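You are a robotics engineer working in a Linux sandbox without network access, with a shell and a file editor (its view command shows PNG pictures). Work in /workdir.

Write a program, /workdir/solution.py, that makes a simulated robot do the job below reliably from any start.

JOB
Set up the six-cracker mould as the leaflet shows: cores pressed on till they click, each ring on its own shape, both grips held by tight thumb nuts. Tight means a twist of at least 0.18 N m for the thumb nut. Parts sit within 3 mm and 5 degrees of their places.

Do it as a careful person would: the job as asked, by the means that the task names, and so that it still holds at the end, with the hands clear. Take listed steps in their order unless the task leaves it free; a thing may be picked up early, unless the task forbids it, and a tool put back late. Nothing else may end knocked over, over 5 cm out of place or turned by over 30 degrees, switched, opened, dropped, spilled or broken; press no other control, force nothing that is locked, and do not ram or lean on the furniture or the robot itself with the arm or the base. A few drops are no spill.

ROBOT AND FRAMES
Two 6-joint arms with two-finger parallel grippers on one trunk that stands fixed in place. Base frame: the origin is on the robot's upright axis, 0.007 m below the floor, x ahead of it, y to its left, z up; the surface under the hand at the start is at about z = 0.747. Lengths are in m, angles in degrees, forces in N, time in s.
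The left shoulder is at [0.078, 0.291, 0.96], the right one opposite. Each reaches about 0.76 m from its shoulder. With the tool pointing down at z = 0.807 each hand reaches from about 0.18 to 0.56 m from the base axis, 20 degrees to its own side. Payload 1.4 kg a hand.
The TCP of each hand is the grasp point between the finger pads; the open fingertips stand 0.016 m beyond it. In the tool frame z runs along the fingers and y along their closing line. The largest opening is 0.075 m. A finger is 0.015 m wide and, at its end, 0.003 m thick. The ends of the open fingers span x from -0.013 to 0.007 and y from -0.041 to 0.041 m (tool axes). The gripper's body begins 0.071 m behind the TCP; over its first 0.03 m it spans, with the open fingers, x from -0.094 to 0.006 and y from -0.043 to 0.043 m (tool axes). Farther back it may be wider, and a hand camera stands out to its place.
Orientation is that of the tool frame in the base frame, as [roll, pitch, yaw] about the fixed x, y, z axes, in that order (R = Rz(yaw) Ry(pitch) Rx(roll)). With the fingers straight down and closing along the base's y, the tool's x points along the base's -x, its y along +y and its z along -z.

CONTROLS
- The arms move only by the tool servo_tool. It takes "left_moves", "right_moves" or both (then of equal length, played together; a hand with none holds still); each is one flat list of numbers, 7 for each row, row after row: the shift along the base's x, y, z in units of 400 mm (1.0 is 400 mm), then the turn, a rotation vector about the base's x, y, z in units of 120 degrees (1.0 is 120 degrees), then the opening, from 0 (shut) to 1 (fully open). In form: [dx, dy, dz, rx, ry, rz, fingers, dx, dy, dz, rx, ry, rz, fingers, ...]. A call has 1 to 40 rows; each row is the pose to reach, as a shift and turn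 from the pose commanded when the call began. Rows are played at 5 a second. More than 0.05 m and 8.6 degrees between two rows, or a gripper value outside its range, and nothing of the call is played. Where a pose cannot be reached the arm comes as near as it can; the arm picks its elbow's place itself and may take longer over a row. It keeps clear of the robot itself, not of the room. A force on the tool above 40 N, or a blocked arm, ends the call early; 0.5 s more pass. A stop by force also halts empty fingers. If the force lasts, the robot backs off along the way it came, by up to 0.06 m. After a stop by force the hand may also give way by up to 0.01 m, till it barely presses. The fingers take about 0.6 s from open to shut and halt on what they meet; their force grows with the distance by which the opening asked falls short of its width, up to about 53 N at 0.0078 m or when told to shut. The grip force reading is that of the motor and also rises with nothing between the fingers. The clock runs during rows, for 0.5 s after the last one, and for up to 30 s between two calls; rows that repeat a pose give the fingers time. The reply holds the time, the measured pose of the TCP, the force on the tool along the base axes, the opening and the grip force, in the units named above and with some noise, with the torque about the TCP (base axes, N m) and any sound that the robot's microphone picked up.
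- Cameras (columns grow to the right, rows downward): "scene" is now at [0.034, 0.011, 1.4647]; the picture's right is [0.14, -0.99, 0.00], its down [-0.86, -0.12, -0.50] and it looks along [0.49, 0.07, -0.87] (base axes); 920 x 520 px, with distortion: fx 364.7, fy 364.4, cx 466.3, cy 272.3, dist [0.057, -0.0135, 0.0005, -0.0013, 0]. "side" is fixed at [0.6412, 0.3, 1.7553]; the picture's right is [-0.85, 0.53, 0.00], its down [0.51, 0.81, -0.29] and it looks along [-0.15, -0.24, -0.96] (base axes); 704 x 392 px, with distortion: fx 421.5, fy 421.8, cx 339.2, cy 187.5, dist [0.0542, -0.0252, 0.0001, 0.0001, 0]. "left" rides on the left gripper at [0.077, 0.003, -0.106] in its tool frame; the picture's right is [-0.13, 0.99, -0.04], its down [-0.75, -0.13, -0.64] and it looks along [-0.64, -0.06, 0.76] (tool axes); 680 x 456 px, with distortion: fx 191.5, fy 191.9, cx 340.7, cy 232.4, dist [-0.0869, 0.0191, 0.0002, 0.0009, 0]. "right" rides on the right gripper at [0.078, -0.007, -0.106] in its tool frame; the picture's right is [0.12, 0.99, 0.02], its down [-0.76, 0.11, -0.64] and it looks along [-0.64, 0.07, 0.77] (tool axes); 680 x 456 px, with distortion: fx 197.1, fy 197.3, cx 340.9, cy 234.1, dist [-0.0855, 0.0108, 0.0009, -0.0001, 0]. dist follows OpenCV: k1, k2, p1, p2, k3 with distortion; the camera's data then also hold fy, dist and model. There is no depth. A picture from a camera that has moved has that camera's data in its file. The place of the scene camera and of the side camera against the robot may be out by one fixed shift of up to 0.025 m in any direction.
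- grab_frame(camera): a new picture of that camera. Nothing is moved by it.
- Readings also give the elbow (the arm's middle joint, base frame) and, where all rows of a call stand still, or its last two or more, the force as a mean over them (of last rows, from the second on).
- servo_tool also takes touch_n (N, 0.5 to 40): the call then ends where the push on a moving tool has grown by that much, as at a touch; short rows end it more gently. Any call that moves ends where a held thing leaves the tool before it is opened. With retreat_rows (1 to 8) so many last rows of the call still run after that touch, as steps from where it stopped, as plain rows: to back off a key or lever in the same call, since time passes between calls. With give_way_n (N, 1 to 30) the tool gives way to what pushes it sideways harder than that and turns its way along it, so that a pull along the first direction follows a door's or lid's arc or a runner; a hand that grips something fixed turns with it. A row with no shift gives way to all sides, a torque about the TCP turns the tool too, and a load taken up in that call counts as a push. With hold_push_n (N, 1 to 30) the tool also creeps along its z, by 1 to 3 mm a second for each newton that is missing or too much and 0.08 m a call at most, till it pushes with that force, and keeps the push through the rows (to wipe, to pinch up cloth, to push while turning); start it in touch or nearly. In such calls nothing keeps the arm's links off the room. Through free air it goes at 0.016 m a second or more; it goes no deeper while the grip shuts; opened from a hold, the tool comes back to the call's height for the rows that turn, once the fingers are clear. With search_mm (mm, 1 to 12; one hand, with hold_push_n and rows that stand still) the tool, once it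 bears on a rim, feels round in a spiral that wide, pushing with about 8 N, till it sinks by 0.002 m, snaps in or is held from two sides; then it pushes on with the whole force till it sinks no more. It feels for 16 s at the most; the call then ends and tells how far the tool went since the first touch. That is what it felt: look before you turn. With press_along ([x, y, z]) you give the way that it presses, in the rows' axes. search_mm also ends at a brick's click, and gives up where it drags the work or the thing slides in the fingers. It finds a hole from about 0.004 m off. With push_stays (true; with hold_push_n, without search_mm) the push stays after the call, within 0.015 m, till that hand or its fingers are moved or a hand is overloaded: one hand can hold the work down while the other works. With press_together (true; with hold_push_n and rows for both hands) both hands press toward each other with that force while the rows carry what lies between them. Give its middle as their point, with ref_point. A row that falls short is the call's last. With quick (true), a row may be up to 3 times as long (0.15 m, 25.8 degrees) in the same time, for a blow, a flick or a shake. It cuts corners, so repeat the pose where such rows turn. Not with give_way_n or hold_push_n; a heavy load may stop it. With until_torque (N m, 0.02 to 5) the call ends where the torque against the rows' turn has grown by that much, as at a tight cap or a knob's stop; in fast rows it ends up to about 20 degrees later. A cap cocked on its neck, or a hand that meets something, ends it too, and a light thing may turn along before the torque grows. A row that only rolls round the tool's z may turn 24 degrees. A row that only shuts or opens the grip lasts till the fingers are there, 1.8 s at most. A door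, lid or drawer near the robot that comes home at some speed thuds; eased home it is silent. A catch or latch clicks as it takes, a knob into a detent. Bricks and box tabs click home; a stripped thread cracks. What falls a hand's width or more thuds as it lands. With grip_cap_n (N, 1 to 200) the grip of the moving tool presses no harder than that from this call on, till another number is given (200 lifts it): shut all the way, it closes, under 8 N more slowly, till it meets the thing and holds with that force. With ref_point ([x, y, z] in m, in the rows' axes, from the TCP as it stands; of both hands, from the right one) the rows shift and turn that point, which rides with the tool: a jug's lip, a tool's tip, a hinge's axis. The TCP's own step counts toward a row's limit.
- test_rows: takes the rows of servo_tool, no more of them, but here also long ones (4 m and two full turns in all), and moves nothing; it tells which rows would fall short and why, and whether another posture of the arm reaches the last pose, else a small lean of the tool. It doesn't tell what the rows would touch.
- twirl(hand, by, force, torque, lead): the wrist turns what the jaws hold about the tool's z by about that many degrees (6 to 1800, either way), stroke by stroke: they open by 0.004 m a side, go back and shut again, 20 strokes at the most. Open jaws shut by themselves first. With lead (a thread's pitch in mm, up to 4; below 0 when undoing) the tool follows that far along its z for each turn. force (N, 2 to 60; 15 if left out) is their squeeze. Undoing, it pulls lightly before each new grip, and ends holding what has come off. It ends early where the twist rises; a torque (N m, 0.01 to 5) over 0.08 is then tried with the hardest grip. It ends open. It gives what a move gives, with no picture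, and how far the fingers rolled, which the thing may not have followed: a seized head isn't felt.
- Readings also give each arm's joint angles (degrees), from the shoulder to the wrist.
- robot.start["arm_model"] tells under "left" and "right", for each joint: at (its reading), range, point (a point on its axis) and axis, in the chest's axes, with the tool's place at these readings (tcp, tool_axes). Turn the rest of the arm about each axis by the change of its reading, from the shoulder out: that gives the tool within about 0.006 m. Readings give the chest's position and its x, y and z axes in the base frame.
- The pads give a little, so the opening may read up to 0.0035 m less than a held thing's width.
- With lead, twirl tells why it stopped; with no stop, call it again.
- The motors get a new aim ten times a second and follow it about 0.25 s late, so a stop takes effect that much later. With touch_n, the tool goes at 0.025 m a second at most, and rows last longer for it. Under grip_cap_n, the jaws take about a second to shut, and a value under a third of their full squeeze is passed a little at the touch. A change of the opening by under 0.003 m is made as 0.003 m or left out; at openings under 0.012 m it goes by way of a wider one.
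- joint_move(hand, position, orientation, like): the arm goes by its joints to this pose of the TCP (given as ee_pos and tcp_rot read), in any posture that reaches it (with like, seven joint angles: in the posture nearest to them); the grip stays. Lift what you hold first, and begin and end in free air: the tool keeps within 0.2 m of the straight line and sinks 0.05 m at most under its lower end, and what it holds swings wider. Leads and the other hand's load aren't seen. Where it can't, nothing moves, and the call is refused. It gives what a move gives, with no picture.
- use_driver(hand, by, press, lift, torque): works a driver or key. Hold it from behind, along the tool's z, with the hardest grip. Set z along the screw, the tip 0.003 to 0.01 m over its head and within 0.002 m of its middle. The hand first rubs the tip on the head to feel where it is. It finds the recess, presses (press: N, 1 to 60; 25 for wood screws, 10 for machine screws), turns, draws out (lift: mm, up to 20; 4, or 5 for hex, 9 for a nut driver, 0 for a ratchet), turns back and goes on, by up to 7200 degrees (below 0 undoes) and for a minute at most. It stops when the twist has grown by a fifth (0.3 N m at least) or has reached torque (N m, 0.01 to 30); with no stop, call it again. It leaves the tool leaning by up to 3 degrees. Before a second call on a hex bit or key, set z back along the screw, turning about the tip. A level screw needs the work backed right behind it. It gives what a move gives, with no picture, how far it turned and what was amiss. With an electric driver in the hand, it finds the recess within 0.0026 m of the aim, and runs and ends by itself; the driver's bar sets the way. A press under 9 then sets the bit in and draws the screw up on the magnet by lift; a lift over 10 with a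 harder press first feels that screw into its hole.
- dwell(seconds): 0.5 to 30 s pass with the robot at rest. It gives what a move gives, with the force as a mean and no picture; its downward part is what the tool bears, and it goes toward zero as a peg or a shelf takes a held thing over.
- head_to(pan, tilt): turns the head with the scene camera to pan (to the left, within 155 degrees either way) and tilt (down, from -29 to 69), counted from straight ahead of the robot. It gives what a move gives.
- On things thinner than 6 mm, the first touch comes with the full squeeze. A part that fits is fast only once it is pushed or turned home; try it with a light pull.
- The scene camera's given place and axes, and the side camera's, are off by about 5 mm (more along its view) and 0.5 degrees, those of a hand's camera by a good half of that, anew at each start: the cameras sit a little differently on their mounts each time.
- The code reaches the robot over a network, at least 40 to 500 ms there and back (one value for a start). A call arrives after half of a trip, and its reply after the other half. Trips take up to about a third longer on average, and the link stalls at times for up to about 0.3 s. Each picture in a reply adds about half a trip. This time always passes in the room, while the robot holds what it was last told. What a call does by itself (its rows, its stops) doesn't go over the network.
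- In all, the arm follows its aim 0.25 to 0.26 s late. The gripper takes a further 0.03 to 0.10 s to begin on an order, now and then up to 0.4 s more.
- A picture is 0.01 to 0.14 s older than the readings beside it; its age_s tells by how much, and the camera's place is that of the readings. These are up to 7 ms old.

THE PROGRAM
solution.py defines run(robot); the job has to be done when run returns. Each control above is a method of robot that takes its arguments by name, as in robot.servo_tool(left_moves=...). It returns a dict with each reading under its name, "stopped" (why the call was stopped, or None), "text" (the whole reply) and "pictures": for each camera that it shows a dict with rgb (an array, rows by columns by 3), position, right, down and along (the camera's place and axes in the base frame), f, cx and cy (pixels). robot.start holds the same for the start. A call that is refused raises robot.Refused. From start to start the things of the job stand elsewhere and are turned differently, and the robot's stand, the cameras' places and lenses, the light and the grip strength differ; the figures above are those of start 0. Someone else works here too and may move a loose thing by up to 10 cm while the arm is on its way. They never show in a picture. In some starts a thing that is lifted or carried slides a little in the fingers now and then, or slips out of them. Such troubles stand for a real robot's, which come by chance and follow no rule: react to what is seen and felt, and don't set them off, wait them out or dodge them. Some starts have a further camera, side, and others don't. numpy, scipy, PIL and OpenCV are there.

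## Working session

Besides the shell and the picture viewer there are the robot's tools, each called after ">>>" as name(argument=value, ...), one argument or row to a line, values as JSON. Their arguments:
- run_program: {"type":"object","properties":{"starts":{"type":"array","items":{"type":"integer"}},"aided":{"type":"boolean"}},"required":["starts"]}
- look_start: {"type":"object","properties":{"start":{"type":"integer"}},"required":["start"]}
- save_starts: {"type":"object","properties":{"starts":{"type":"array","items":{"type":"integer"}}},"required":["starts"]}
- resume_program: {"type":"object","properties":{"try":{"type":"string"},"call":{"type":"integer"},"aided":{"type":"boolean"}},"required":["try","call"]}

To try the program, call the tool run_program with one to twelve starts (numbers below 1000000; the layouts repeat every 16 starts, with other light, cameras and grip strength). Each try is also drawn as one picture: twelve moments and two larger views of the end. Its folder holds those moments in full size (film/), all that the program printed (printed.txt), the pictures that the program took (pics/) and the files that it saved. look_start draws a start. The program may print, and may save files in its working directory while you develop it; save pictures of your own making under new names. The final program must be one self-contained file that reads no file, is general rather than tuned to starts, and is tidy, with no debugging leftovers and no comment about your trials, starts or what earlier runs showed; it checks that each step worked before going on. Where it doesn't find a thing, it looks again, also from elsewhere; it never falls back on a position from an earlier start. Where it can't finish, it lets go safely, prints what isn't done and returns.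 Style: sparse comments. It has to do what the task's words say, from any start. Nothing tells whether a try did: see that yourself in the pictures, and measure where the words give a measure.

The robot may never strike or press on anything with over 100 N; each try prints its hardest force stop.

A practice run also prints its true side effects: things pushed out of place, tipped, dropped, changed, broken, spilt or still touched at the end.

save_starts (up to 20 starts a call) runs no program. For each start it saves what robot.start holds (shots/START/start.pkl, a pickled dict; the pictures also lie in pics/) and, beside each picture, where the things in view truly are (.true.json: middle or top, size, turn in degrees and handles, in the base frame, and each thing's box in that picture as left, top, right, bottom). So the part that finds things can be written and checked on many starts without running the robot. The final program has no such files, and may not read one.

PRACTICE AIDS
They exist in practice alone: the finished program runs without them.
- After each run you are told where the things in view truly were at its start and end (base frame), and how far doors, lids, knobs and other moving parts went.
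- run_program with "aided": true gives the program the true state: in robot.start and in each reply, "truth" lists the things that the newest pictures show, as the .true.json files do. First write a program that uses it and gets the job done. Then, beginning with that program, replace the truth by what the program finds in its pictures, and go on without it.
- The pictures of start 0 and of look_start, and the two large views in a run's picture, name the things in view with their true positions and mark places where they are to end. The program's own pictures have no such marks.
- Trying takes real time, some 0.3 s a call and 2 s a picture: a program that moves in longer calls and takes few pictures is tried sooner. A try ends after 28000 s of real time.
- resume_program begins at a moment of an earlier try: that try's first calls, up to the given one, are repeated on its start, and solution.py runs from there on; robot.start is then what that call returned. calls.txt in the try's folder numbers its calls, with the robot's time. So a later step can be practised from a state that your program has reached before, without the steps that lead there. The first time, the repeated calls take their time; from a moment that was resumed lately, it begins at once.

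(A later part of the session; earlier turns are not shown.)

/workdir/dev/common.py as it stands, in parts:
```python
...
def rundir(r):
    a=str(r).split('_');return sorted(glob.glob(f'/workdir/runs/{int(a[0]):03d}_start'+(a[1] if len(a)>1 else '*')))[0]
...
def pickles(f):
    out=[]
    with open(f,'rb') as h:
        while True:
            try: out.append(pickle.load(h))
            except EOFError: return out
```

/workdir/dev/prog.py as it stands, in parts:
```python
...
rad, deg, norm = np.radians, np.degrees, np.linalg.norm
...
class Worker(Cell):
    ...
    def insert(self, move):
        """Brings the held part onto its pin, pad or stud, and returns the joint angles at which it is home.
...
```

```bash
cd /workdir && cat dev/src/i_handling.py; cat dev/hooks.py dev/exp/full.py dev/build.py
```

```text
# ---------------------------------------------------------------- handling the parts

class Worker(Cell):
    """The single operations of the job. Each checks its result and raises Trouble if it failed."""

    def regrasp(self, move):
        """The planned grasp adapted to where the part is now seen, and the opening for it."""
        poses = grasps(move.part, move.part.T, move.lean)[0]
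        costs, openings = Room(self.bench, move.part).rate(move.arm, poses, 2 * move.part.half_width)
        turns = abs(wrap(np.array([azimuth_of(T) for T in poses]) - azimuth_of(move.pick)))
        costs = np.where(turns < rad(50), costs + 3 * turns, np.inf)
        if costs.min() == np.inf:
            raise Trouble(f"there is no room to take a {move.part.kind}")
        return poses[costs.argmin()], openings[costs.argmin()]

    def take(self, move):
        arm, part = move.arm, move.part
        arm.opening = FULL_GAP
        self.approach(arm, move.pick, 0.04, rad(3.5))
        first = arm.look()
        self.bench.align(first, part.middle)
        self.locate(part, [first], 0.007)
        T, opening = self.regrasp(move)
        for tolerance in (0.003, 0.004, 0.005):
            arm.opening, middle = opening, part.middle
            arm.land(T, 0.04, free=True)
            self.locate(part, [first, arm.look()], 0.003)
            T = shifted(T, part.middle - middle)
            miss = apply(arm.tool, PINCH) - apply(T, PINCH)
            note('  landed', mm(miss @ rot_z(azimuth_of(T))), 'opening', mm(opening))  # dev
            if norm(miss) < tolerance:
                break
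            arm.rise(0.03)
        else:
            raise Trouble(f"the hand does not get to a {part.kind}")
        hold = pose((inv(arm.tool) @ part.T)[:3, 3] * [1, 0, 1], (inv(T) @ part.T)[:3, :3])
        arm.fingers(0)
        if not arm.grips(part):
            raise Trouble(f"the fingers did not close on a {part.kind}")
        arm.held, arm.hold = part, hold
        arm.rise(0.04)
        self.check_hold(arm, arm.look(), 0.002, 0.0015)

    def check_hold(self, arm, view, level_sigma, height_sigma):
        """Fits the held part anew, for it may have slid in the fingers."""
        part = arm.held
        if not arm.grips(part):
            raise Trouble(f"a {part.kind} slipped out of the fingers")
        sigma = [level_sigma, 0.0003, height_sigma, 0.005, 0.04, 0.01]
        fit = Fit([view], part.shape, view.tool @ arm.hold, sigma, reaches=(8, 5, 3, 2), axes=rot_z(azimuth_of(view.tool)))
        snap(view, [(part.shape, fit.T)], f'held {fit.merit:.2f} {fit.count}')  # dev
        d = difference(fit.T, view.tool @ arm.hold).reshape(2, 3) @ rot_z(azimuth_of(view.tool)); note('  held', mm(d[0]), deg(d[1]).round(1), 'merit %.2f' % fit.merit, 'gap', mm(arm.gap - 2 * part.half_width))  # dev
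        if fit.merit > 0.3:
            arm.hold = inv(view.tool) @ fit.T

    def let_go(self, arm):
        """Takes the load off the arm, opens as far as there is room and lifts the hand away."""
        part, arm.held = arm.held, None
        arm.relax()
        arm.fingers(Room(self.bench, part).rate(arm, shifted(arm.tool, 0.004 * UP), arm.gap + 0.001)[1])
        arm.rise(0.035)

    def set_down(self, arm, place):
        part = arm.held
        self.approach(arm, place, 0.04)
        self.check_hold(arm, arm.look(), 0.001, 0.002)
        T = shifted(place, (self.bench.board[2, 3] - 0.003 - apply(place @ arm.hold, part.bulk)[:, 2].min()) * UP)
        arm.land(T, 0.04)
        arm.bear(arm.solve(T), 1.5)
        note('  set down', mm(difference(arm.tool, T)[:3]), 'tilt %.0f' % deg(tilt_of(part.T)))  # dev
        self.let_go(arm)
        part.settle(self.bench.board[2, 3])

    def plate_seen(self, view):
        """The plate's pose as it appears to a hand, with that arm's errors in it."""
        fit = self.bench.fit_plate(view, [0.004, 0.004, 0.004, 0.008, 0.008, 0.015], (12, 8, 5, 3, 2))
        if fit.count < 25 or fit.merit < 0.25:
            raise Trouble("the hand does not find the plate")
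        return fit.T

    def sight_seat(self, arm, seat):
        """The plate, the held part's offset from its seat, and the line of sight to that part per unit of height."""
        view = arm.look()
        self.check_hold(arm, view, 0.0007, 0.002)
        plate, middle = self.plate_seen(view), (view.tool @ arm.hold)[:3, 3]
        return plate, middle - (plate @ seat.place)[:3, 3], (view.eye - middle) / (view.eye - middle)[2]

    def insert(self, move):
        """Brings the held part onto its pin, pad or stud, and returns the joint angles at which it is home.

        One camera tells poorly how far off the part is held. A part that misses rests at a known height, which tells it."""
        arm, part, seat = move.arm, move.part, move.seat
        self.approach(arm, move.place, seat.clear + 0.03)
        arm.land(shifted(move.place, (seat.clear + 0.01) * UP), 0.02, free=True)
        plate = self.sight_seat(arm, seat)[0]
        note('  plate seen', mm(difference(plate @ seat.place, self.bench.plate @ seat.place)))  # dev
        T, drift, arm.sounds = move.place, np.zeros(3), []
        for step in seat.tries:
            T = seat.hand_for(plate, T, arm.hold)
            aside = rot_z(azimuth_of(T)) @ step
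            home = shifted(T, aside - drift)
            arm.land(shifted(home, (seat.entry - 0.003) * UP), seat.clear - seat.entry + 0.022)
            arm.bear(arm.solve(home), 3)
            _, off, sight = self.sight_seat(arm, seat)
            note('  peck', self.robot.n, part.kind, mm(off @ rot_z(azimuth_of(T))), 'aimed', mm(step[:2]), 'drift', mm(drift @ rot_z(azimuth_of(T)))[:2], 'motor', mm(difference(arm.tool, home)[:3] @ rot_z(azimuth_of(T))))  # dev
            if off[2] < min(0.4 * seat.entry, 0.005) and norm(step) < 0.003:
                seat.part, part.seat = part, seat
                return arm.solve(home)
            drift += 0.4 * np.clip(off - aside, -0.003, 0.003) * [1, 1, 0]
            if part.kind in ("core", "nut"):
                arm.hold = shifted(arm.hold, np.clip(seat.entry - off[2], -0.005, 0.005) * sight @ T[:3, :3])
        raise Trouble(f"the {seat} does not go on")

    def press(self, arm, seat, home):
        for force in (13, 20, 26, 31, 35):
            if arm.sounds or arm.bear(home, force, may_stop=True)["stopped"]:
                break
            note('  press', force, arm.sounds, self.robot.last[arm.name + '_contact_force'], mm(difference(arm.tool, arm.true_pose(home))[:3]))  # dev
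        seat.done = any("snap" in sound or "click" in sound for sound in arm.sounds)
        arm.bear(home, 0)

    def press_again(self, seat):
        """Takes hold of a core that is on its pin and presses it once more."""
        move = Planner(self.bench, self.hands, seat.part).to_seat([seat])
        if move.cost == np.inf:
            raise Trouble(f"the {seat} is out of reach")
        arm = move.arm
        arm.opening = 2 * seat.part.half_width + 0.02
        self.approach(arm, move.place, 0.035)
        T = self.plate_seen(arm.look()) @ inv(self.bench.plate) @ move.place
        arm.land(T)
        arm.fingers(0)
        arm.sounds = []
        if arm.grips(seat.part):
            self.press(arm, seat, arm.solve(T))
            low = arm.tool[2, 3]
            arm.bear(arm.solve(T), -4)
            seat.done |= arm.tool[2, 3] < low + 0.004
            arm.bear(arm.solve(T), 3)
        else:
            seat.vacate()
        self.let_go(arm)

    def confirm(self, arm, seat):
        """Looks whether a part that the hand has left sits as it should."""
        view = arm.look()
        part, place = seat.part, self.plate_seen(view) @ seat.place
        fit = Fit([view], part.shape, place, [0.0007, 0.0007, 0.003, 0.05, 0.05, 0.03], self.bench.solids(part), (6, 4, 2))
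        off = inv(place) @ fit.T
        snap(view, [(part.shape, fit.T)], f'seated {fit.merit:.2f}')  # dev
        note('  confirm', seat, mm(off[:3, 3]), 'tilt %.1f merit %.2f' % (deg(tilt_of(off)), fit.merit))  # dev
        part.T = self.bench.plate @ seat.place

    def put_in(self, move):
        arm, seat = move.arm, move.seat
        home = self.insert(move)
        if seat.kind == "core":
            self.press(arm, seat, home)
        self.let_go(arm)
        self.confirm(arm, seat)
        seat.done |= seat.kind not in ("core", "nut")

    def tighten(self, seat):
        """Runs a nut down its stud, stroke by stroke, and twists it tight."""
        nut = seat.part
        pinch = seat.place[:3, 3] + nut.pinch + (0.002 - self.bench.k * NUT_TRAVEL) * UP
        arm, lean, azimuths = Planner(self.bench, self.hands, nut).stroke(apply(self.bench.plate, pinch))
        note('tighten', seat, arm.name, deg(lean).round(), deg(azimuths[[0, -1]]).round())  # dev
        opening = arm.opening = 2 * nut.half_width + 0.014
        self.approach(arm, hand_pose(apply(self.bench.plate, pinch), azimuths[0], lean), 0.035)
        point = apply(self.plate_seen(arm.look()), pinch)
        arm.land(hand_pose(point, azimuths[0], lean))
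        turned_by = 0.0
        for _ in range(60):
            arm.fingers(0, 40)
            note('  grip', self.robot.n, mm(apply(arm.tool, PINCH) - point), mm(arm.gap), 'twist', arm.twist)  # dev
            if not arm.grips(nut):
                seat.vacate()
                raise Trouble(f"the {seat} has left its stud")
            poses = hand_pose(point, azimuths, lean)
            stopped = servo({arm: arm.tracing(poses, 2)}, may_stop=True, until_torque=0.15)["stopped"]
            rest = azimuths[wrap(azimuths - azimuth_of(arm.tool)) > 0]
            turned_by += azimuths[0] - rest.min(initial=azimuths[0])
            note('  stroke', self.robot.n, deg(turned_by).round(), mm(apply(arm.tool, PINCH) - point), 'twist', arm.twist, stopped)  # dev
            if stopped or turned_by > rad(9 * 360):
                if self.twist_tight(arm, point, lean, azimuths, opening):
                    seat.done = True
                    break
                rest = azimuths[wrap(azimuths - azimuth_of(arm.tool)) > 0]
            if turned_by > rad(9 * 360):
                break
            self.swing_back(arm, point, lean, azimuths[0], opening)
        self.let_go(arm)
        self.confirm(arm, seat)
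        if not seat.done:
            raise Trouble(f"the {seat} does not get tight")

    def swing_back(self, arm, point, lean, azimuth, opening):
        """Opens, and turns the hand about a nut to a new azimuth."""
        arm.relax(opening)
        turn = wrap(azimuth - azimuth_of(arm.tool))
        shares = np.linspace(0, 1, int(abs(turn) / rad(7)) + 3)
        heights = 0.005 * np.minimum(3 * np.sin(np.pi * shares), 1)[:, None]
        servo({arm: arm.tracing(hand_pose(point + heights * UP, azimuth + (shares - 1) * turn, lean))})

    def twist_tight(self, arm, point, lean, azimuths, opening):
        """Turns on in small steps until the twist is well over the one asked for; tells whether it got there."""
        start = min(azimuths.mean() + rad(25), azimuths[0])
        self.swing_back(arm, point, lean, start, opening)
        arm.fingers(0)
        twists = []
        for azimuth in np.arange(start, max(start - rad(70), azimuths[-1]), -rad(3)):
            servo({arm: arm.tracing(hand_pose(point, azimuth - rad([0, 3]), lean))})
            twists.append(arm.twist)
            if np.mean(twists[-2:]) > FIRM_TWIST:
                break
        note('  twists', np.array(twists), arm.sounds)  # dev
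        return np.mean(twists[-2:]) > FIRM_TWIST

    def slide_plate(self, distances, height, width):
        """Both hands pinch what stands at the plate's near corners and lead it along its x through these distances."""
        bench, yaw = self.bench, yaw_of(self.bench.plate)
        if len(self.hands) < 2:
            raise Trouble("the plate is out of one hand's reach")
        holds, room = {}, Room(bench)
        for arm in self.hands:
            poses = bench.plate @ hand_pose(bench.k * np.array([-DOWEL_X, -arm.side * STUD_Y, height]), 0, LEANS)
            costs, openings = room.rate(arm, poses, bench.k * width)
            for distance in distances:
                costs[arm.spare(shifted(poses, (distance + 0.015) * heading(yaw))) < 0] += 10
            best = (costs + lean_cost(LEANS - rad(25))).argmin()
            if costs[best] == np.inf:
                raise Trouble("there is no room to take the plate")
            arm.opening = openings[best]
            self.approach(arm, poses[best], 0.035, alone=False)
            holds[arm] = self.plate_seen(arm.look()) @ inv(bench.plate) @ poses[best]
            arm.land(holds[arm])
            arm.fingers(0)
            note('slide', arm.name, deg(LEANS[best]).round(), mm(arm.gap))  # dev
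            if abs(arm.gap - bench.k * width) > 0.003:
                raise Trouble("the fingers did not close on the plate")
        told = np.zeros(2)
        for distance in distances:
            for _ in range(4):
                short = distance - np.array([(arm.tool - T)[:3, 3] @ heading(yaw) for arm, T in holds.items()])
                note('  short', mm(short), 'told', mm(told))  # dev
                if abs(short).max() < 0.003:
                    break
                goal = np.clip(told + short, distance - 0.035, distance + 0.035)
                steps, told = np.linspace(told, goal, int(abs(short).max() / 0.004) + 3).T, goal
                servo({arm: [arm.leading(T, s, distance, heading(yaw)) for s in own] for (arm, T), own in zip(holds.items(), steps)})
        servo({arm: np.linspace(arm.aim, arm.q, 4) for arm in holds})
        bench.move_plate(shifted(bench.plate, (distance - short.mean()) * heading(yaw)))
        for arm in holds:
            self.let_go(arm)

    def hook(self, ring):
        """Reaches into a ring that is too far to be taken and draws it nearer."""
        bench, room = self.bench, Room(self.bench, ring)
        arm = min(self.hands, key=lambda hand: hand.distance(ring.middle))
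        bearing = arm.bearing(ring.middle)
        x, y, _ = apply(inv(bench.board), ring.middle)
        side = bench.board_half[1] - 0.055
        end = apply(bench.board, [x + 0.6 - arm.distance(ring.middle), np.clip(y, -side, side), 0.010])
        short, lean, roll = (a.ravel() for a in np.meshgrid((0.003, 0.007, 0.011), rad(np.arange(45, 66, 2.5)), rad(np.arange(-90, 91, 30))))
        tips = np.linspace(ring.middle - short[:, None] * heading(bearing), end, 20)
        poses = hand_pose(tips, bearing, lean, roll) @ pose([0, 0, -0.007])
        costs = room.rate(arm, poses[::3], -FULL_GAP)[0].max(0) + 60 * short + 4 * lean + 0.3 * abs(roll)
        if costs.min() == np.inf:
            raise Trouble(f"a {ring.kind} ring is out of reach")
        i = costs.argmin(); note('hook', ring.kind, arm.name, 'distance %.3f' % arm.distance(ring.middle), mm(short[i]), deg(lean[i]).round(), deg(roll[i]).round())  # dev
        poses, arm.opening = poses[:, costs.argmin()], FULL_GAP
        self.approach(arm, poses[0], 0, rad(6))
        view, seen = arm.look(), ring.middle
        self.locate(ring, [view], 0.015)
        poses = shifted(poses, np.linspace(ring.middle - seen, 0, len(poses)) @ np.outer(heading(bearing + np.pi / 2), heading(bearing + np.pi / 2)))
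        arm.fingers(0)
        arm.land(poses[0], 0.025)
        note('  hooked', mm(difference(arm.tool, poses[0])[:3])); snap(arm.look(), [(ring.shape, ring.T)], 'hook')  # dev
        servo({arm: arm.tracing(poses)})
        note('  drawn', mm(difference(arm.tool, poses[-1])[:3])); snap(arm.look(), [(ring.shape, pose(end))], 'hook')  # dev
        arm.rise(0.035)
        ring.verified = False

    def recover(self):
        """Puts down what a hand still holds and lifts the hands off the work."""
        for arm in self.arms:
            arm.read(self.robot.dwell(seconds=0.5))
            part = arm.held
            if part and not part.seat and arm.grips(part):
                arm.relax()
                arm.rise(0.03)
                place = Planner(self.bench, self.hands, part).put_aside(arm)
                if place is not None:
                    self.set_down(arm, place)
            if self.bench and arm.tool[2, 3] < self.bench.plate[2, 3] + 0.05:
                self.let_go(arm)
            arm.held = None
# ======== dev only
import pickle as _pk, os as _os, time as _time, traceback as _tb
np.set_printoptions(precision=4, suppress=True, linewidth=170)
class Logged:
    def __init__(s, r, pics=False):
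        _R[0] = s; s._t0 = _time.time(); s.limit = 1e9; s._pics = pics; s._r = r; s.start = r.start; s.Refused = r.Refused; s.n = 0; s.truth = r.start.get('truth'); s.last = r.start
        s._f = open('log.pkl', 'wb'); _pk.dump((0, 'start', {}, {a: b for a, b in r.start.items() if a != 'pictures'}), s._f)
    def __getattr__(s, name):
        def call(**k):
            if _time.time() - s._t0 > s.limit: raise RuntimeError('time limit')
            s.n += 1
            try: r = getattr(s._r, name)(**k)
            except s.Refused as e:
                _pk.dump((s.n, name, k, {'refused': str(e)}), s._f); s._f.flush(); raise
            if r.get('truth'): s.truth = r['truth']
            if s._pics and name == 'grab_frame':
                p = dict(r['pictures'][k['camera']]); p['rgb'] = cv2.imencode('.png', np.asarray(p['rgb'], np.uint8))[1]; p['cam'] = k['camera']
                _os.makedirs('kept', exist_ok=True); _pk.dump(p, open(f'kept/{s.n}.pkl', 'wb'))
            if 'left_ee_pos' in r: s.last = r
            _pk.dump((s.n, name, k, {a: b for a, b in r.items() if a != 'pictures'}), s._f); s._f.flush()
            return r
        return call
def note(*a):
    with open('notes.txt', 'a') as f: print(*a, file=f)
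def keep(name, x):
    with open(name + '.pkl', 'ab') as f: _pk.dump(x, f)
class _P(_pk.Pickler):
    def persistent_id(s, o):
        if isinstance(o, Logged): return '#robot'
        if isinstance(o, type) and globals().get(o.__name__) is o and o.__module__ == Logged.__module__: return o.__name__
    def reducer_override(s, o):
        if type(o).__module__ == Logged.__module__ and globals().get(type(o).__name__) is type(o):
            import copyreg; return copyreg._reconstructor, (type(o), object, None), o.__dict__
        return NotImplemented
def save(job, label=''):
    r = job.robot; r.dwell(seconds=0.5)
    with open(f'state_{r.n}.pkl', 'wb') as f: _P(f).dump(job)
    note('STATE', r.n, label)
def restore(robot, path):
    class U(_pk.Unpickler):
        def persistent_load(s, i): return robot if i == '#robot' else globals()[i]
    robot.n = int(path.split('_')[-1][:-4])
    return U(open('/workdir/runs/' + path, 'rb')).load()
def mm(x): return (np.array(x) * 1e3).round(1)
_R = [None]
def snap(view, items, label, half=None):
    try:
        pts = [view.project(apply(T, outline(view, shape, T, gap=2.0)[0])) for shape, T in items]
        al = np.vstack(pts); H, W = view.blind.shape; al = al[(al[:, 0] > 0) & (al[:, 0] < W) & (al[:, 1] > 0) & (al[:, 1] < H)]
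        c = (al.min(0) + al.max(0)) / 2 if len(al) else np.array([W, H]) / 2
        h = int(half or (max(np.ptp(al, axis=0).max() * 0.55 + 15, 36) if len(al) else 200)); S = 480 if half else 240
        x0, y0 = int(c[0]) - h, int(c[1]) - h; k = S / (2 * h)
        im = np.pad(view.rgb[..., ::-1].astype(np.uint8), ((600, 600), (600, 600), (0, 0)))[y0 + 600:y0 + 2 * h + 600, x0 + 600:x0 + 2 * h + 600]
        im = cv2.resize(im, (S, S), interpolation=cv2.INTER_CUBIC)
        for u in (al - [x0, y0] + .5) * k - .5: cv2.circle(im, tuple((u * 16).astype(int)), 8, (255, 255, 0), -1, cv2.LINE_AA, 4)
        n = _R[0].n; cv2.putText(im, f'{n} {label}', (3, 14), 0, 0.45, (0, 255, 0), 1, cv2.LINE_AA)
        _os.makedirs('snaps', exist_ok=True); i = len(_os.listdir('snaps'))
        cv2.imwrite(f'snaps/{i:04d}_{n}_{label.split()[0]}.jpg', im, [cv2.IMWRITE_JPEG_QUALITY, 88])
    except Exception as e: note('snap failed', e)
_KIND = {'mould core': 'core', 'thumb nut': 'nut', 'wooden grip': 'grip', 'round ring': 'yellow', 'square ring': 'green', 'six-sided ring': 'pink'}
def audit(cell):
    T = [t for t in cell.robot.truth or [] if t['name'] in _KIND]; B = cell.bench; pairs = []
    for t in T:
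        c = [p for p in B.parts if p.kind == _KIND[t['name']]]
        if c: pairs.append((t, min(c, key=lambda p: norm(p.middle - t['centre']))))
    if not pairs: return
    d = np.median([p.middle - t['centre'] for t, p in pairs], 0); out = []; used = []
    for t in T:
        c = [p for p in B.parts if p.kind == _KIND[t['name']] and p not in used and norm(p.middle - d - t['centre']) < 0.014]
        if c: used.append(min(c, key=lambda p: norm(p.middle - d - t['centre'])))
        else: out.append(f"MISSED {_KIND[t['name']]} {t['centre']} t{t['tilt']}")
    out += [f'EXTRA {p.kind} {p.middle.round(3)}' for p in B.loose if p not in used]
    if out: note('audit', cell.robot.n, '; '.join(out))
def refresh(job):
    for p in job.bench.parts:
        q = Part(p.kind, job.bench.k, p.T)
        for a, b in q.__dict__.items():
            if a in ('shape', 'body', 'bulk', 'pinch', 'half_height') or a not in p.__dict__: setattr(p, a, b)
    for pal in [job.palette] + [a.palette for a in job.arms]: pal.update()
MAX_TROUBLES = 8
def run(robot):
    robot = Logged(robot, pics=True); t0 = _time.time(); start = int(_os.getcwd().split('start')[-1]); arg = """@ARG"""
    opt = eval(arg) if arg.startswith('{') else {'state': arg} if arg else {}
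    robot.limit = opt.get('limit', 1e9); globals()['MAX_TROUBLES'] = opt.get('troubles', 8)
    try:
        if 'state' in opt: job = restore(robot, opt['state']); job.troubles = 0; refresh(job)
        else: job = Job(robot); job.prepare()
        job.skip = opt.get(start, 0)
        job.assemble()
    except Exception: note(_tb.format_exc()); print(_tb.format_exc()[-300:])
    note('END calls', robot.n, 't', robot.last.get('t'), 'real %.0f cpu %.0f' % (_time.time() - t0, _time.process_time()), 'not done:', [str(s) for s in job.bench.seats if not s.done])
import glob,sys,os
src=''.join(open(f).read() for f in sorted(glob.glob('/workdir/dev/src/*.py')))
open('/workdir/dev/prog.py','w').write(src+'\ndef note(*a): pass\ndef mm(x): return (np.array(x)*1e3).round(1)\ndef snap(*a,**k): pass\n')
if len(sys.argv)>1:
    if sys.argv[1]=='final': open('/workdir/solution.py','w').write(''.join(l for l in src.splitlines(True) if not l.rstrip().endswith('# dev')))
    else: open('/workdir/solution.py','w').write(src+'\n\n'+open('/workdir/dev/hooks.py').read()+'\n\n'+open(f'/workdir/dev/exp/{sys.argv[1]}.py').read().replace('@ARG',(sys.argv+[''])[2]))
```

View /workdir/start0/pics/000_scene.png

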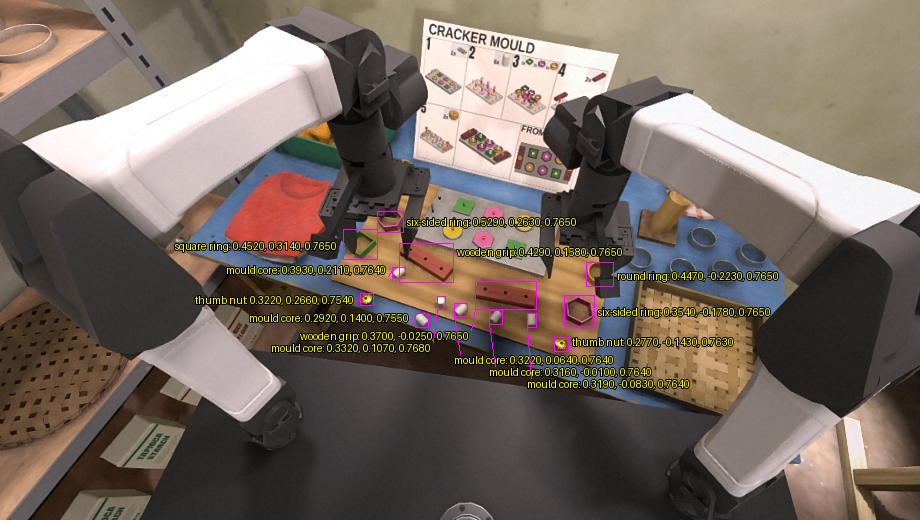

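```bash
cd /workdir && cat dev/nt.sh dev/ms.py dev/rv.py dev/st.py dev/lg.py dev/viz.py dev/ed.py; ls dev; ls runs/029_start0 | head -50
```

```text
#!/bin/bash
# nt.sh RUN_START pattern : compact notes
d=$(printf "/workdir/runs/%03d_start%s" ${1%_*} ${1#*_}); echo "== $1"
grep -E "$2" $d/notes.txt | sed -E "s/ aimed.*drift/ dr/; s/ motor.*//; s/\[ +/[/g; s/  +/ /g; s/'//g; s/([0-9]{3})\.[0-9]?/\1/g" | cut -c1-${3:-150}
# ms.py cols RUN:n[:label] ... -> dev/t.png   (n may be lo-hi)
from common import *
import sys
cols=int(sys.argv[1]);ims=[]
for a in sys.argv[2:]:
    r,n,*l=a.split(':');lo,hi=(n.split('-')*2)[:2] if '-' not in n else n.split('-')
    for f in sorted(glob.glob(rundir(r)+'/snaps/*.jpg')):
        _,m,lab=os.path.basename(f)[:-4].split('_')
        if int(lo)<=int(m)<=int(hi) and (lab in l[0].split(',') if l else lab not in('plate','survey')):
            im=cv2.imread(f);cv2.putText(im,r,(3,im.shape[0]-5),0,.45,(0,255,255));ims.append(im)
ims=ims[:42];S=min(max(i.shape[0] for i in ims),1500//min(cols,len(ims)));ims=[cv2.resize(i,(S,S),interpolation=cv2.INTER_AREA) for i in ims];cols=min(cols,len(ims))
while len(ims)%cols: ims.append(np.zeros((S,S,3),np.uint8))
cv2.imwrite('/workdir/dev/t.png',np.vstack([np.hstack(ims[j:j+cols]) for j in range(0,len(ims),cols)]))
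# replay helper: hand views of a logged run
from st import *
import viz
def replay(run,state_n):
    job=state(run,state_n);L=pickles(rundir(run)+'/log.pkl');V={}
    return job,L
def hview(job,L,run,n):
    e=[x for x in L if x[0]==n][0];arm=[a for a in job.arms if a.name==e[2]['camera']][0]
    last=[x for x in L if x[0]<n and 'left_ee_pos' in x[3]][-1]
    held,arm.held=arm.held,None;arm.read(last[3]);arm.held=held
    prev=[x for x in L if x[0]<last[0] and 'left_ee_pos' in x[3]][-1]
    v=arm.view(getpic(run,n),arm.q,0,arm.gap);v.truth=e[3].get('truth');v.arm=arm
    return v
import sys; sys.path.insert(0,'/workdir/dev')
import types
src=open('/workdir/dev/prog.py').read()+'\n'+open('/workdir/dev/hooks.py').read()
exec(compile(src,'prog','exec'),globals())
from common import rundir,pickles,getpic
class Dummy:
    Refused=Exception
def state(run,n):
    job=restore(Dummy(),rundir(run).split("/")[-1]+f"/state_{n}.pkl");refresh(job);return job
from common import *
import sys
L=pickles(rundir(sys.argv[1])+'/log.pkl');a=sys.argv[2];lo,hi=int(sys.argv[3]),int(sys.argv[4])
for n,name,k,r in L:
    if lo<=n<=hi:
        if a+'_ee_pos' not in r: print(n,name,k.get('camera'),r.get('refused',''));continue
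        print(n,name[:6],len(k.get(a+'_moves',[]))//7,r['t'],r[a+'_ee_pos'],np.delete(r[a+'_joint angles'],2),r[a+'_contact_force'],r[a+'_torque'],r[a+'_finger_gap'],(r['stopped'] or '')[:60],[l for l in r['text'].splitlines() if l.startswith('heard')])
from common import *
import prog as P
def campose(p):
    u,_,v=np.linalg.svd(np.array([p['right'],p['down'],p['along']]).T);return P.pose(p['position'],u@v)
def draw(view,items,box=None,k=2,label=''):
    im=view.rgb[...,::-1].astype(np.uint8).copy()
    b=cv2.Canny((view.blind*255).astype(np.uint8),50,100)>0;im[b]=(255,128,0)
    if box is None: box=(0,0,im.shape[1],im.shape[0])
    x0,y0,x1,y1=map(int,box);im=np.pad(im,((600,600),(600,600),(0,0)))[y0+600:y1+600,x0+600:x1+600]
    im=cv2.resize(im,None,fx=k,fy=k,interpolation=cv2.INTER_CUBIC)
    for shape,T,*c in items:
        X,o,_=P.outline(view,shape,T,gap=1.5)
        for u in (view.project(P.apply(T,X))-[x0,y0]+.5)*k-.5:
            if abs(u).max()<5000: cv2.circle(im,tuple((u*16).astype(int)),10,c[0] if c else (255,255,0),-1,cv2.LINE_AA,4)
    cv2.putText(im,str(label),(4,16),0,0.5,(0,255,0),2)
    return im
def around(view,p,w,h=None):
    c=np.clip(view.project(np.array(p,float)),-200,1000);h=h or w;return(int(c[0])-w,int(c[1])-h,int(c[0])+w,int(c[1])+h)
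def sheet(ims,cols,f='/workdir/dev/t.png'):
    H=max(i.shape[0] for i in ims);W=max(i.shape[1] for i in ims)
    ims=[np.pad(i,((0,H-i.shape[0]),(0,W-i.shape[1]),(0,0))) for i in ims]
    while len(ims)%cols: ims.append(np.zeros((H,W,3),np.uint8))
    cv2.imwrite(f,np.vstack([np.hstack(ims[j:j+cols]) for j in range(0,len(ims),cols)]))
CC={'white':(255,255,255),'board':(90,130,160),'table':(160,90,40),'green':(0,200,0),'pink':(200,80,255),'yellow':(0,255,255),'brown':(0,0,170)}
def classes(view):
    return np.clip(sum(view.likeness(c)[...,None]*np.array(v) for c,v in CC.items()),0,255).astype(np.uint8)
def plane(view,T,k,o,u,v,ur,vr,res=0.1,grid=5):
    """o,ur,vr in nominal mm in frame T"""
    us=np.arange(ur[0],ur[1],res);vs=np.arange(vr[1],vr[0],-res)
    X=(np.array(o)+us[None,:,None]*np.array(u)+vs[:,None,None]*np.array(v))*k/1000
    uv=view.project(P.apply(T,X)).astype(np.float32)
    im=cv2.remap(view.rgb[...,::-1].copy(),uv[...,0],uv[...,1],cv2.INTER_CUBIC);im=np.clip(im*200/np.percentile(im,95),0,255).astype(np.uint8)
    for a in range(int(np.ceil(ur[0]/grid))*grid,int(ur[1]),grid):
        for b in range(int(np.ceil(vr[0]/grid))*grid,int(vr[1]),grid):
            c=(int(round((a-ur[0])/res)),int(round((vr[1]-b)/res)));cv2.circle(im,c,2 if a%(2*grid)==0 and b%(2*grid)==0 else 1,(0,0,255),-1)
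            if a%(2*grid)==0: cv2.putText(im,str(a),(c[0]-8,10),0,.35,(255,255,0))
            if b%(2*grid)==0: cv2.putText(im,str(b),(0,c[1]+4),0,.35,(255,255,0))
    return im
def sub(f,a,b,n=1):
    f='/workdir/dev/src/'+f+'.py'; s=open(f).read(); assert a in s,(f,a); assert n!=1 or s.count(a)==1,('many',f,a); open(f,'w').write(s.replace(a,b))
def between(f,a,z,b):
    f='/workdir/dev/src/'+f+'.py'; s=open(f).read(); i=s.index(a); j=s.index(z,i) if z else len(s); open(f,'w').write(s[:i]+b+s[j:])
__pycache__
build.py
c1.pkl
c1.png
c1.py
c2.png
c2.py
c3.png
c3.py
c4.py
c5.py
c6.pkl
c6.py
cal0.pkl
cal0.py
cal1.py
cal2.py
col0.py
common.py
crop.py
data.py
ds
ed.py
exp
fing0.py
h1.py
hd.py
hd2.py
hooks.py
j1.py
kin.py
kin0.py
lg.py
list.py
m0.png
m1.png
mont.py
ms.py
nt.sh
o1.py
o2.py
o3.py
o4.py
p1.py
prog.py
rob.py
rv.py
s0.py
s1.py
s2.py
s3.py
s4.py
s5.py
s6.py
s7.py
sn.py
src
src_v1
src_v2
st.py
t.png
t1.png
tile.py
tr.py
v0.py
viz.py
z1.py
z2.py
z3.py
z4.py
z5.py
z6.py
z7.py
z8.py
calls.txt
film
film.png
kept
log.pkl
notes.txt
pics
printed.txt
snaps
solution.py
state_107.pkl
state_135.pkl
state_187.pkl
state_255.pkl
state_273.pkl
state_325.pkl
state_399.pkl
state_419.pkl
state_442.pkl
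state_462.pkl
state_482.pkl
state_502.pkl
state_540.pkl
state_560.pkl
state_59.pkl
state_601.pkl
state_630.pkl
```

```bash
cd /workdir && python3 dev/build.py; for s in 29_0 29_20 29_29; do dev/nt.sh $s 'MOVE.*(grip|nut)|peck.*(grip|nut)|confirm.*(grip|nut)|TROUBLE|tighten' 170 | head -40; done
```

```text
== 29_0
TROUBLE 265 a core is not where it was seen [advance, deliver, take, locate]
MOVE 540 grip [422 154 767] tilt 0 cost 0.2 (right, 30, 62, right grip, [497, -112, 793], -12, 30)
 peck 553 grip [0.2 -0.1 -0.1] dr [0. 0.]
 confirm right grip [0.1 0.2 -0.7] tilt 0.1 merit 0.82
MOVE 560 grip [363 -28.5 767] tilt 0 cost 0.1 (left, 20, -93, left grip, [557, 163, 793], -11, 20)
 peck 573 grip [-0.9 -0.3 18.9] dr [0. 0.]
 peck 576 grip [-0.9 0.7 18.8] dr [-0.3 -0.1]
 peck 579 grip [-0.9 -0.5 18.8] dr [-0.7 0.2]
 peck 582 grip [2.6 0.9 29.1] dr [-1.1 -0.1]
 peck 585 grip [-0.8 -0.1 18.8] dr [-0.4 0.3]
 peck 588 grip [-0.8 -0.4 18.8] dr [-0.3 0.2]
 peck 591 grip [-0.9 1.1 18.8] dr [-0.7 0.1]
 peck 594 grip [-0.7 0.6 -0.4] dr [-1.8 0.5]
 confirm left grip [-0.2 0.2 -1.2] tilt 0.3 merit 0.81
MOVE 601 nut [317 260 756] tilt 0 cost 0.3 (left, 15, -10, left nut, [558, 162, 815], -11, 15)
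 peck 614 nut [0.8 2.2 6.9] dr [0. 0.]
 peck 617 nut [-1.3 0.5 5.9] dr [0.3 -0.5]
 peck 620 nut [-0.6 -0.2 5.8] dr [-0.2 -0.3]
 peck 623 nut [1.1 -0.3 0.6] dr [-0.5 -0.4]
 confirm left nut [0. -0.3 1.5] tilt 0.9 merit 0.56
tighten left nut left 10.0 [62. -92.]
 return self.tighten(seat) if seat.kind == "nut" else self.press_again(seat)
 File "solution.py", line 1775, in tighten
== 29_20
MOVE 59 grip [406 152 772 ] tilt 0 cost 0.1 (right, 25, 41, right grip, [497, -103, 798], -13, 24)
 peck 72 grip [0. -0.7 18.1] dr [0. 0.]
 peck 75 grip [-0.1 -0.8 18.3] dr [0. -0.3]
 peck 78 grip [-0.2 -0.4 18.3] dr [-0. -0.6]
 peck 81 grip [0.3 -0.8 18.4] dr [-0.1 -0.8]
 peck 84 grip [-0.2 -0.6 18.3] dr [-0.4 -1.1]
 peck 87 grip [-0.1 -0.4 -0.9] dr [-0. -1.3]
 confirm right grip [0. -0.4 -1.5] tilt 0.7 merit 0.83
MOVE 94 grip [383 -38.8 772 ] tilt 0 cost 0.2 (left, 20, -107, left grip, [563, 178, 798], -12, 20)
 peck 107 grip [-0.1 0.6 18.3] dr [0. 0.]
 peck 110 grip [-0. 0.1 18.1] dr [-0. 0.3]
 peck 113 grip [-1.5 -0.1 29. ] dr [-0. 0.3]
 peck 116 grip [-0. -0. 18.] dr [-0.6 0.2]
 peck 119 grip [-2.7 -1.3 28.9] dr [-1. 0.2]
 peck 122 grip [-0. 0.5 18. ] dr [-1.7 -0.3]
 peck 125 grip [0.9 0.1 -1.3] dr [-1.7 -0.1]
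 confirm left grip [0.1 0.3 -1.4] tilt 0.5 merit 0.79
MOVE 132 nut [397 315 769] tilt 0 cost 0.0 (left, 20, 0, left nut, [563, 177, 821], -12, 20)
 peck 148 nut [0.5 2.1 5. ] dr [0. 0.]
 peck 151 nut [-0. 1.6 5.9] dr [0.2 -0.5]
 peck 154 nut [-0.1 -0. -0.2] dr [0.2 0.1]
 confirm left nut [-0. -0.1 0.2] tilt 0.6 merit 0.79
tighten left nut left 10.0 [63. -91.]
 confirm left nut [-0.3 0. -4. ] tilt 0.9 merit 0.80
MOVE 297 nut [277 -99.4 769] tilt 0 cost 0.0 (right, 15, 44, right nut, [499, -104, 821], 17, 14)
 peck 313 nut [-2. 3. 1.1] dr [0. 0.]
 peck 316 nut [-1.2 1.7 5.9] dr [-0.8 -0.2]
 peck 319 nut [0.3 0.3 -0.1] dr [-1.3 0.5]
 confirm right nut [-0.1 0.3 0.8] tilt 0.6 merit 0.85
tighten right nut right 10.0 [101 -53.]
 return self.tighten(seat) if seat.kind == "nut" else self.press_again(seat)
 File "solution.py", line 1775, in tighten
== 29_29
MOVE 60 grip [404 -332 770 ] tilt 0 cost 0.3 (right, 20, -93, right grip, [532, -416, 797], -5, 20)
 peck 73 grip [-1.7 -0. 30.7] dr [0. 0.]
 peck 76 grip [-1.2 0.3 30.7] dr [-0.7 -0. ]
 peck 79 grip [-0.3 0.4 19.3] dr [-1.2 0.1]
 peck 82 grip [-0.1 0.6 -1.4] dr [-1.3 0.3]
 confirm right grip [-0.3 0.5 -1.2] tilt 1.0 merit 0.89
MOVE 89 grip [427 -172 770 ] tilt 0 cost 0.3 (right, 20, -268, left grip, [559, -113, 797], -5, 20)
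 peck 102 grip [-0.3 0.2 19.3] dr [0. 0.]
 peck 105 grip [-0.4 -0.9 19.1] dr [-0.1 0.1]
 peck 108 grip [-2.4 0.5 30.6] dr [-0.3 -0.3]
 peck 111 grip [-0.1 -1.2 19.2] dr [-1.2 -0.1]
 peck 114 grip [-0.3 -0.9 19.2] dr [-1.7 -0.5]
 peck 117 grip [-0.2 -0.7 19.2] dr [-1.4 -0.9]
 peck 120 grip [3.3 0.8 30.7] dr [-1.5 -1.2]
 peck 123 grip [-1.3 1.2 30.5] dr [-1. -0.8]
TROUBLE 123 the left grip does not go on [advance, deliver, put_in, insert]
MOVE 140 grip [399 -220 770 ] tilt 0 cost 0.5 (right, 30, -269, left grip, [558, -113, 797], -5, 30)
 peck 153 grip [0. -1. -1.4] dr [0. 0.]
 confirm left grip [0.1 -0.8 -1.8] tilt 0.2 merit 0.89
MOVE 160 nut [330 -452 767] tilt 0 cost 0.0 (right, 20, -41, left nut, [559, -114, 820], 24, 20)
 peck 173 nut [-0.3 3.3 5.8] dr [0. 0.]
 peck 176 nut [-2. 0.5 6.4] dr [-0.1 -0.1]
 peck 179 nut [1.1 -0. 0.4] dr [-0.9 0.1]
 confirm left nut [-0.2 0.3 2.1] tilt 1.9 merit 0.75
tighten left nut right 25.0 [97. -57.]
TROUBLE 188 a pose is out of reach [advance, tighten, land, solve]
tighten left nut right 25.0 [97. -57.]
TROUBLE 195 a pose is out of reach [advance, tighten, land, solve]
tighten left nut right 25.0 [97. -57.]
TROUBLE 202 a pose is out of reach [advance, tighten, land, solve]
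tighten left nut right 25.0 [97. -57.]
TROUBLE 209 a pose is out of reach [advance, tighten, land, solve]
tighten left nut right 25.0 [97. -57.]
TROUBLE 216 a pose is out of reach [advance, tighten, land, solve]
tighten left nut right 25.0 [97. -57.]
TROUBLE 223 a pose is out of reach [advance, tighten, land, solve]
tighten left nut right 25.0 [97. -57.]
TROUBLE 230 a pose is out of reach [advance, tighten, land, solve]
tighten left nut right 25.0 [97. -57.]
```

```bash
cd /workdir && cat dev/tr.py; python3 - <<'E'
import sys; sys.path.insert(0,'dev')
from common import *
for run,calls in (('29_0',[553,573,576,579,582,585,588,591,594]),('29_20',[72,75,78,81,84,87,107,110,116,122,125]),('29_29',[79,82,102,105,111,114,117,153])):
    L={e[0]:e for e in pickles(rundir(run)+'/log.pkl')}
    for c in calls:
        T=L[c][3].get('truth')
        if c==553: print([t for t in T if t['name'] in('wooden grip',) or 'plate' in t['name'] or 'mould' == t['name']]); print(set(t['name'] for t in T))
        arm=L[c][2]['camera']; p=np.array(L[c-1][3][arm+'_ee_pos'])
        g=min([t for t in T if t['name']=='wooden grip'],key=lambda t:np.linalg.norm(np.array(t['centre'])-p))
        print(run,c,g['centre'],g.get('turn'),g.get('yaw'),g['tilt'])
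E
```

```text
from common import *
import sys
L=pickles(rundir(sys.argv[1])+'/log.pkl'); names=sys.argv[2].split(','); lo,hi=(int(sys.argv[3]),int(sys.argv[4])) if len(sys.argv)>3 else (0,1e9)
for n,name,k,r in L:
    if lo<=n<=hi and r.get('truth') and name in('grab_frame','start'):
        print(n,[(t['name'][-4:],t['centre'],{a:b for a,b in t.items() if a not in('name','centre','box','size')}) for t in r['truth'] if any(x in t['name'] for x in names)])
[{'name': 'wooden grip', 'centre': [0.506, -0.109, 0.781], 'size': [0.125, 0.035, 0.019], 'yaw': -11.0, 'tilt': 0, 'foot_top_z': [0.771, 0.791]}, {'name': 'wooden grip', 'centre': [0.37, -0.025, 0.765], 'size': [0.125, 0.035, 0.019], 'yaw': 86.0, 'tilt': 0, 'foot_top_z': [0.756, 0.775]}]
{'thumb nut', 'mould core', 'wooden grip', 'six-sided ring', 'square ring', 'round ring'}
29_0 553 [0.506, -0.109, 0.781] None -11.0 0
29_0 573 [0.563, 0.166, 0.8] None 168.0 0
29_0 576 [0.563, 0.167, 0.8] None 168.0 0
29_0 579 [0.563, 0.166, 0.8] None 168.0 0
29_0 582 [0.566, 0.167, 0.81] None 168.0 1
29_0 585 [0.563, 0.166, 0.8] None 168.0 0
29_0 588 [0.563, 0.166, 0.8] None 168.0 0
29_0 591 [0.563, 0.167, 0.8] None 168.0 0
29_0 594 [0.563, 0.166, 0.781] None 168.0 0
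29_20 72 [0.505, -0.088, 0.802] None -11.0 0
29_20 75 [0.505, -0.089, 0.802] None -11.0 0
29_20 78 [0.505, -0.088, 0.802] None -11.0 0
29_20 81 [0.505, -0.089, 0.802] None -11.0 0
29_20 84 [0.505, -0.088, 0.802] None -11.0 0
29_20 87 [0.505, -0.088, 0.783] None -11.0 1
29_20 107 [0.562, 0.196, 0.802] None -11.0 0
29_20 110 [0.562, 0.196, 0.802] None -11.0 1
29_20 116 [0.562, 0.195, 0.802] None -11.0 0
29_20 122 [0.562, 0.196, 0.802] None -11.0 0
29_20 125 [0.562, 0.196, 0.783] None -11.0 0
29_29 79 [0.543, -0.417, 0.803] None 175.0 0
29_29 82 [0.543, -0.416, 0.782] None 175.0 1
29_29 102 [0.57, -0.114, 0.803] None 175.0 0
29_29 105 [0.57, -0.115, 0.803] None 175.0 1
29_29 111 [0.571, -0.115, 0.803] None 175.0 0
29_29 114 [0.57, -0.115, 0.803] None 175.0 0
29_29 117 [0.571, -0.115, 0.803] None 175.0 0
29_29 153 [0.571, -0.115, 0.782] None 175.0 0
```

```bash
cd /workdir && dev/nt.sh 29_21 'MOVE|TROUBLE|STATE|audit|^k' 170 | head -40; python3 dev/ms.py 2 29_21:0-400:survey
```

```text
== 29_21
k 1.007 draw 0.110
STATE 59 0 0 0 0
MOVE 59 grip [539 169 762 ] tilt 0 cost 0.8 (left, 40, 60, left grip, [690, 218, 787], 1, 40)
STATE 79 0 0 1 0
MOVE 79 nut [503 -95.8 759] tilt 0 cost 1.6 (right, 20, 29, None, [497, -142, 770], 0, 20)
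STATE 96 0 0 1 0
MOVE 100 core [448 198 763 ] tilt 90 cost 2.5 (left, -30, -100, None, [574, -121, 773], -30, 50)
audit 119 MISSED core [0.46, -0.01, 0.761] t90; EXTRA core [0.462 0.114 0.752]
STATE 120 0 0 1 0
MOVE 124 core [459 112 763] tilt 90 cost 4.1 (right, 50, 12, None, [464, -186, 773], -225, 40)
STATE 142 0 0 1 0
MOVE 146 core [488 -55.5 761] tilt 90 cost 2.7 (right, 55, 36, None, [514, -185, 774], -240, 30)
STATE 166 0 0 1 0
MOVE 170 core [452 43.5 767] tilt 0 cost 2.5 (right, 20, 58, None, [545, -141, 775], 15, 20)
STATE 188 0 0 1 0
MOVE 194 core [467 1.3 763] tilt 90 cost 3.5 (right, 45, 87, None, [463, -154, 773], -225, 40)
STATE 212 0 0 1 0
TROUBLE 212 there is no room to take the plate [advance, draw_plate, slide_plate]
STATE 216 0 0 1 0
TROUBLE 216 there is no room to take the plate [advance, draw_plate, slide_plate]
STATE 220 0 0 1 0
TROUBLE 220 there is no room to take the plate [advance, draw_plate, slide_plate]
STATE 224 0 0 1 0
TROUBLE 224 there is no room to take the plate [advance, draw_plate, slide_plate]
STATE 228 0 0 1 0
TROUBLE 228 there is no room to take the plate [advance, draw_plate, slide_plate]
STATE 232 0 0 1 0
TROUBLE 232 there is no room to take the plate [advance, draw_plate, slide_plate]
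STATE 236 0 0 1 0
TROUBLE 236 there is no room to take the plate [advance, draw_plate, slide_plate]
STATE 240 0 0 1 0
TROUBLE 240 there is no room to take the plate [advance, draw_plate, slide_plate]
audit 243 MISSED yellow [0.749, 0.284, 0.761] t0; EXTRA yellow [0.749 0.304 0.762]
STATE 244 0 0 1 0
TROUBLE 244 there is no room to take the plate [advance, draw_plate, slide_plate]
```

```bash
cd /workdir && python3 dev/ms.py 6 29_19:370-395:held 29_0:605-625:held 29_20:305-322:held 29_29:165-180:held
```

```text
(no output)
```

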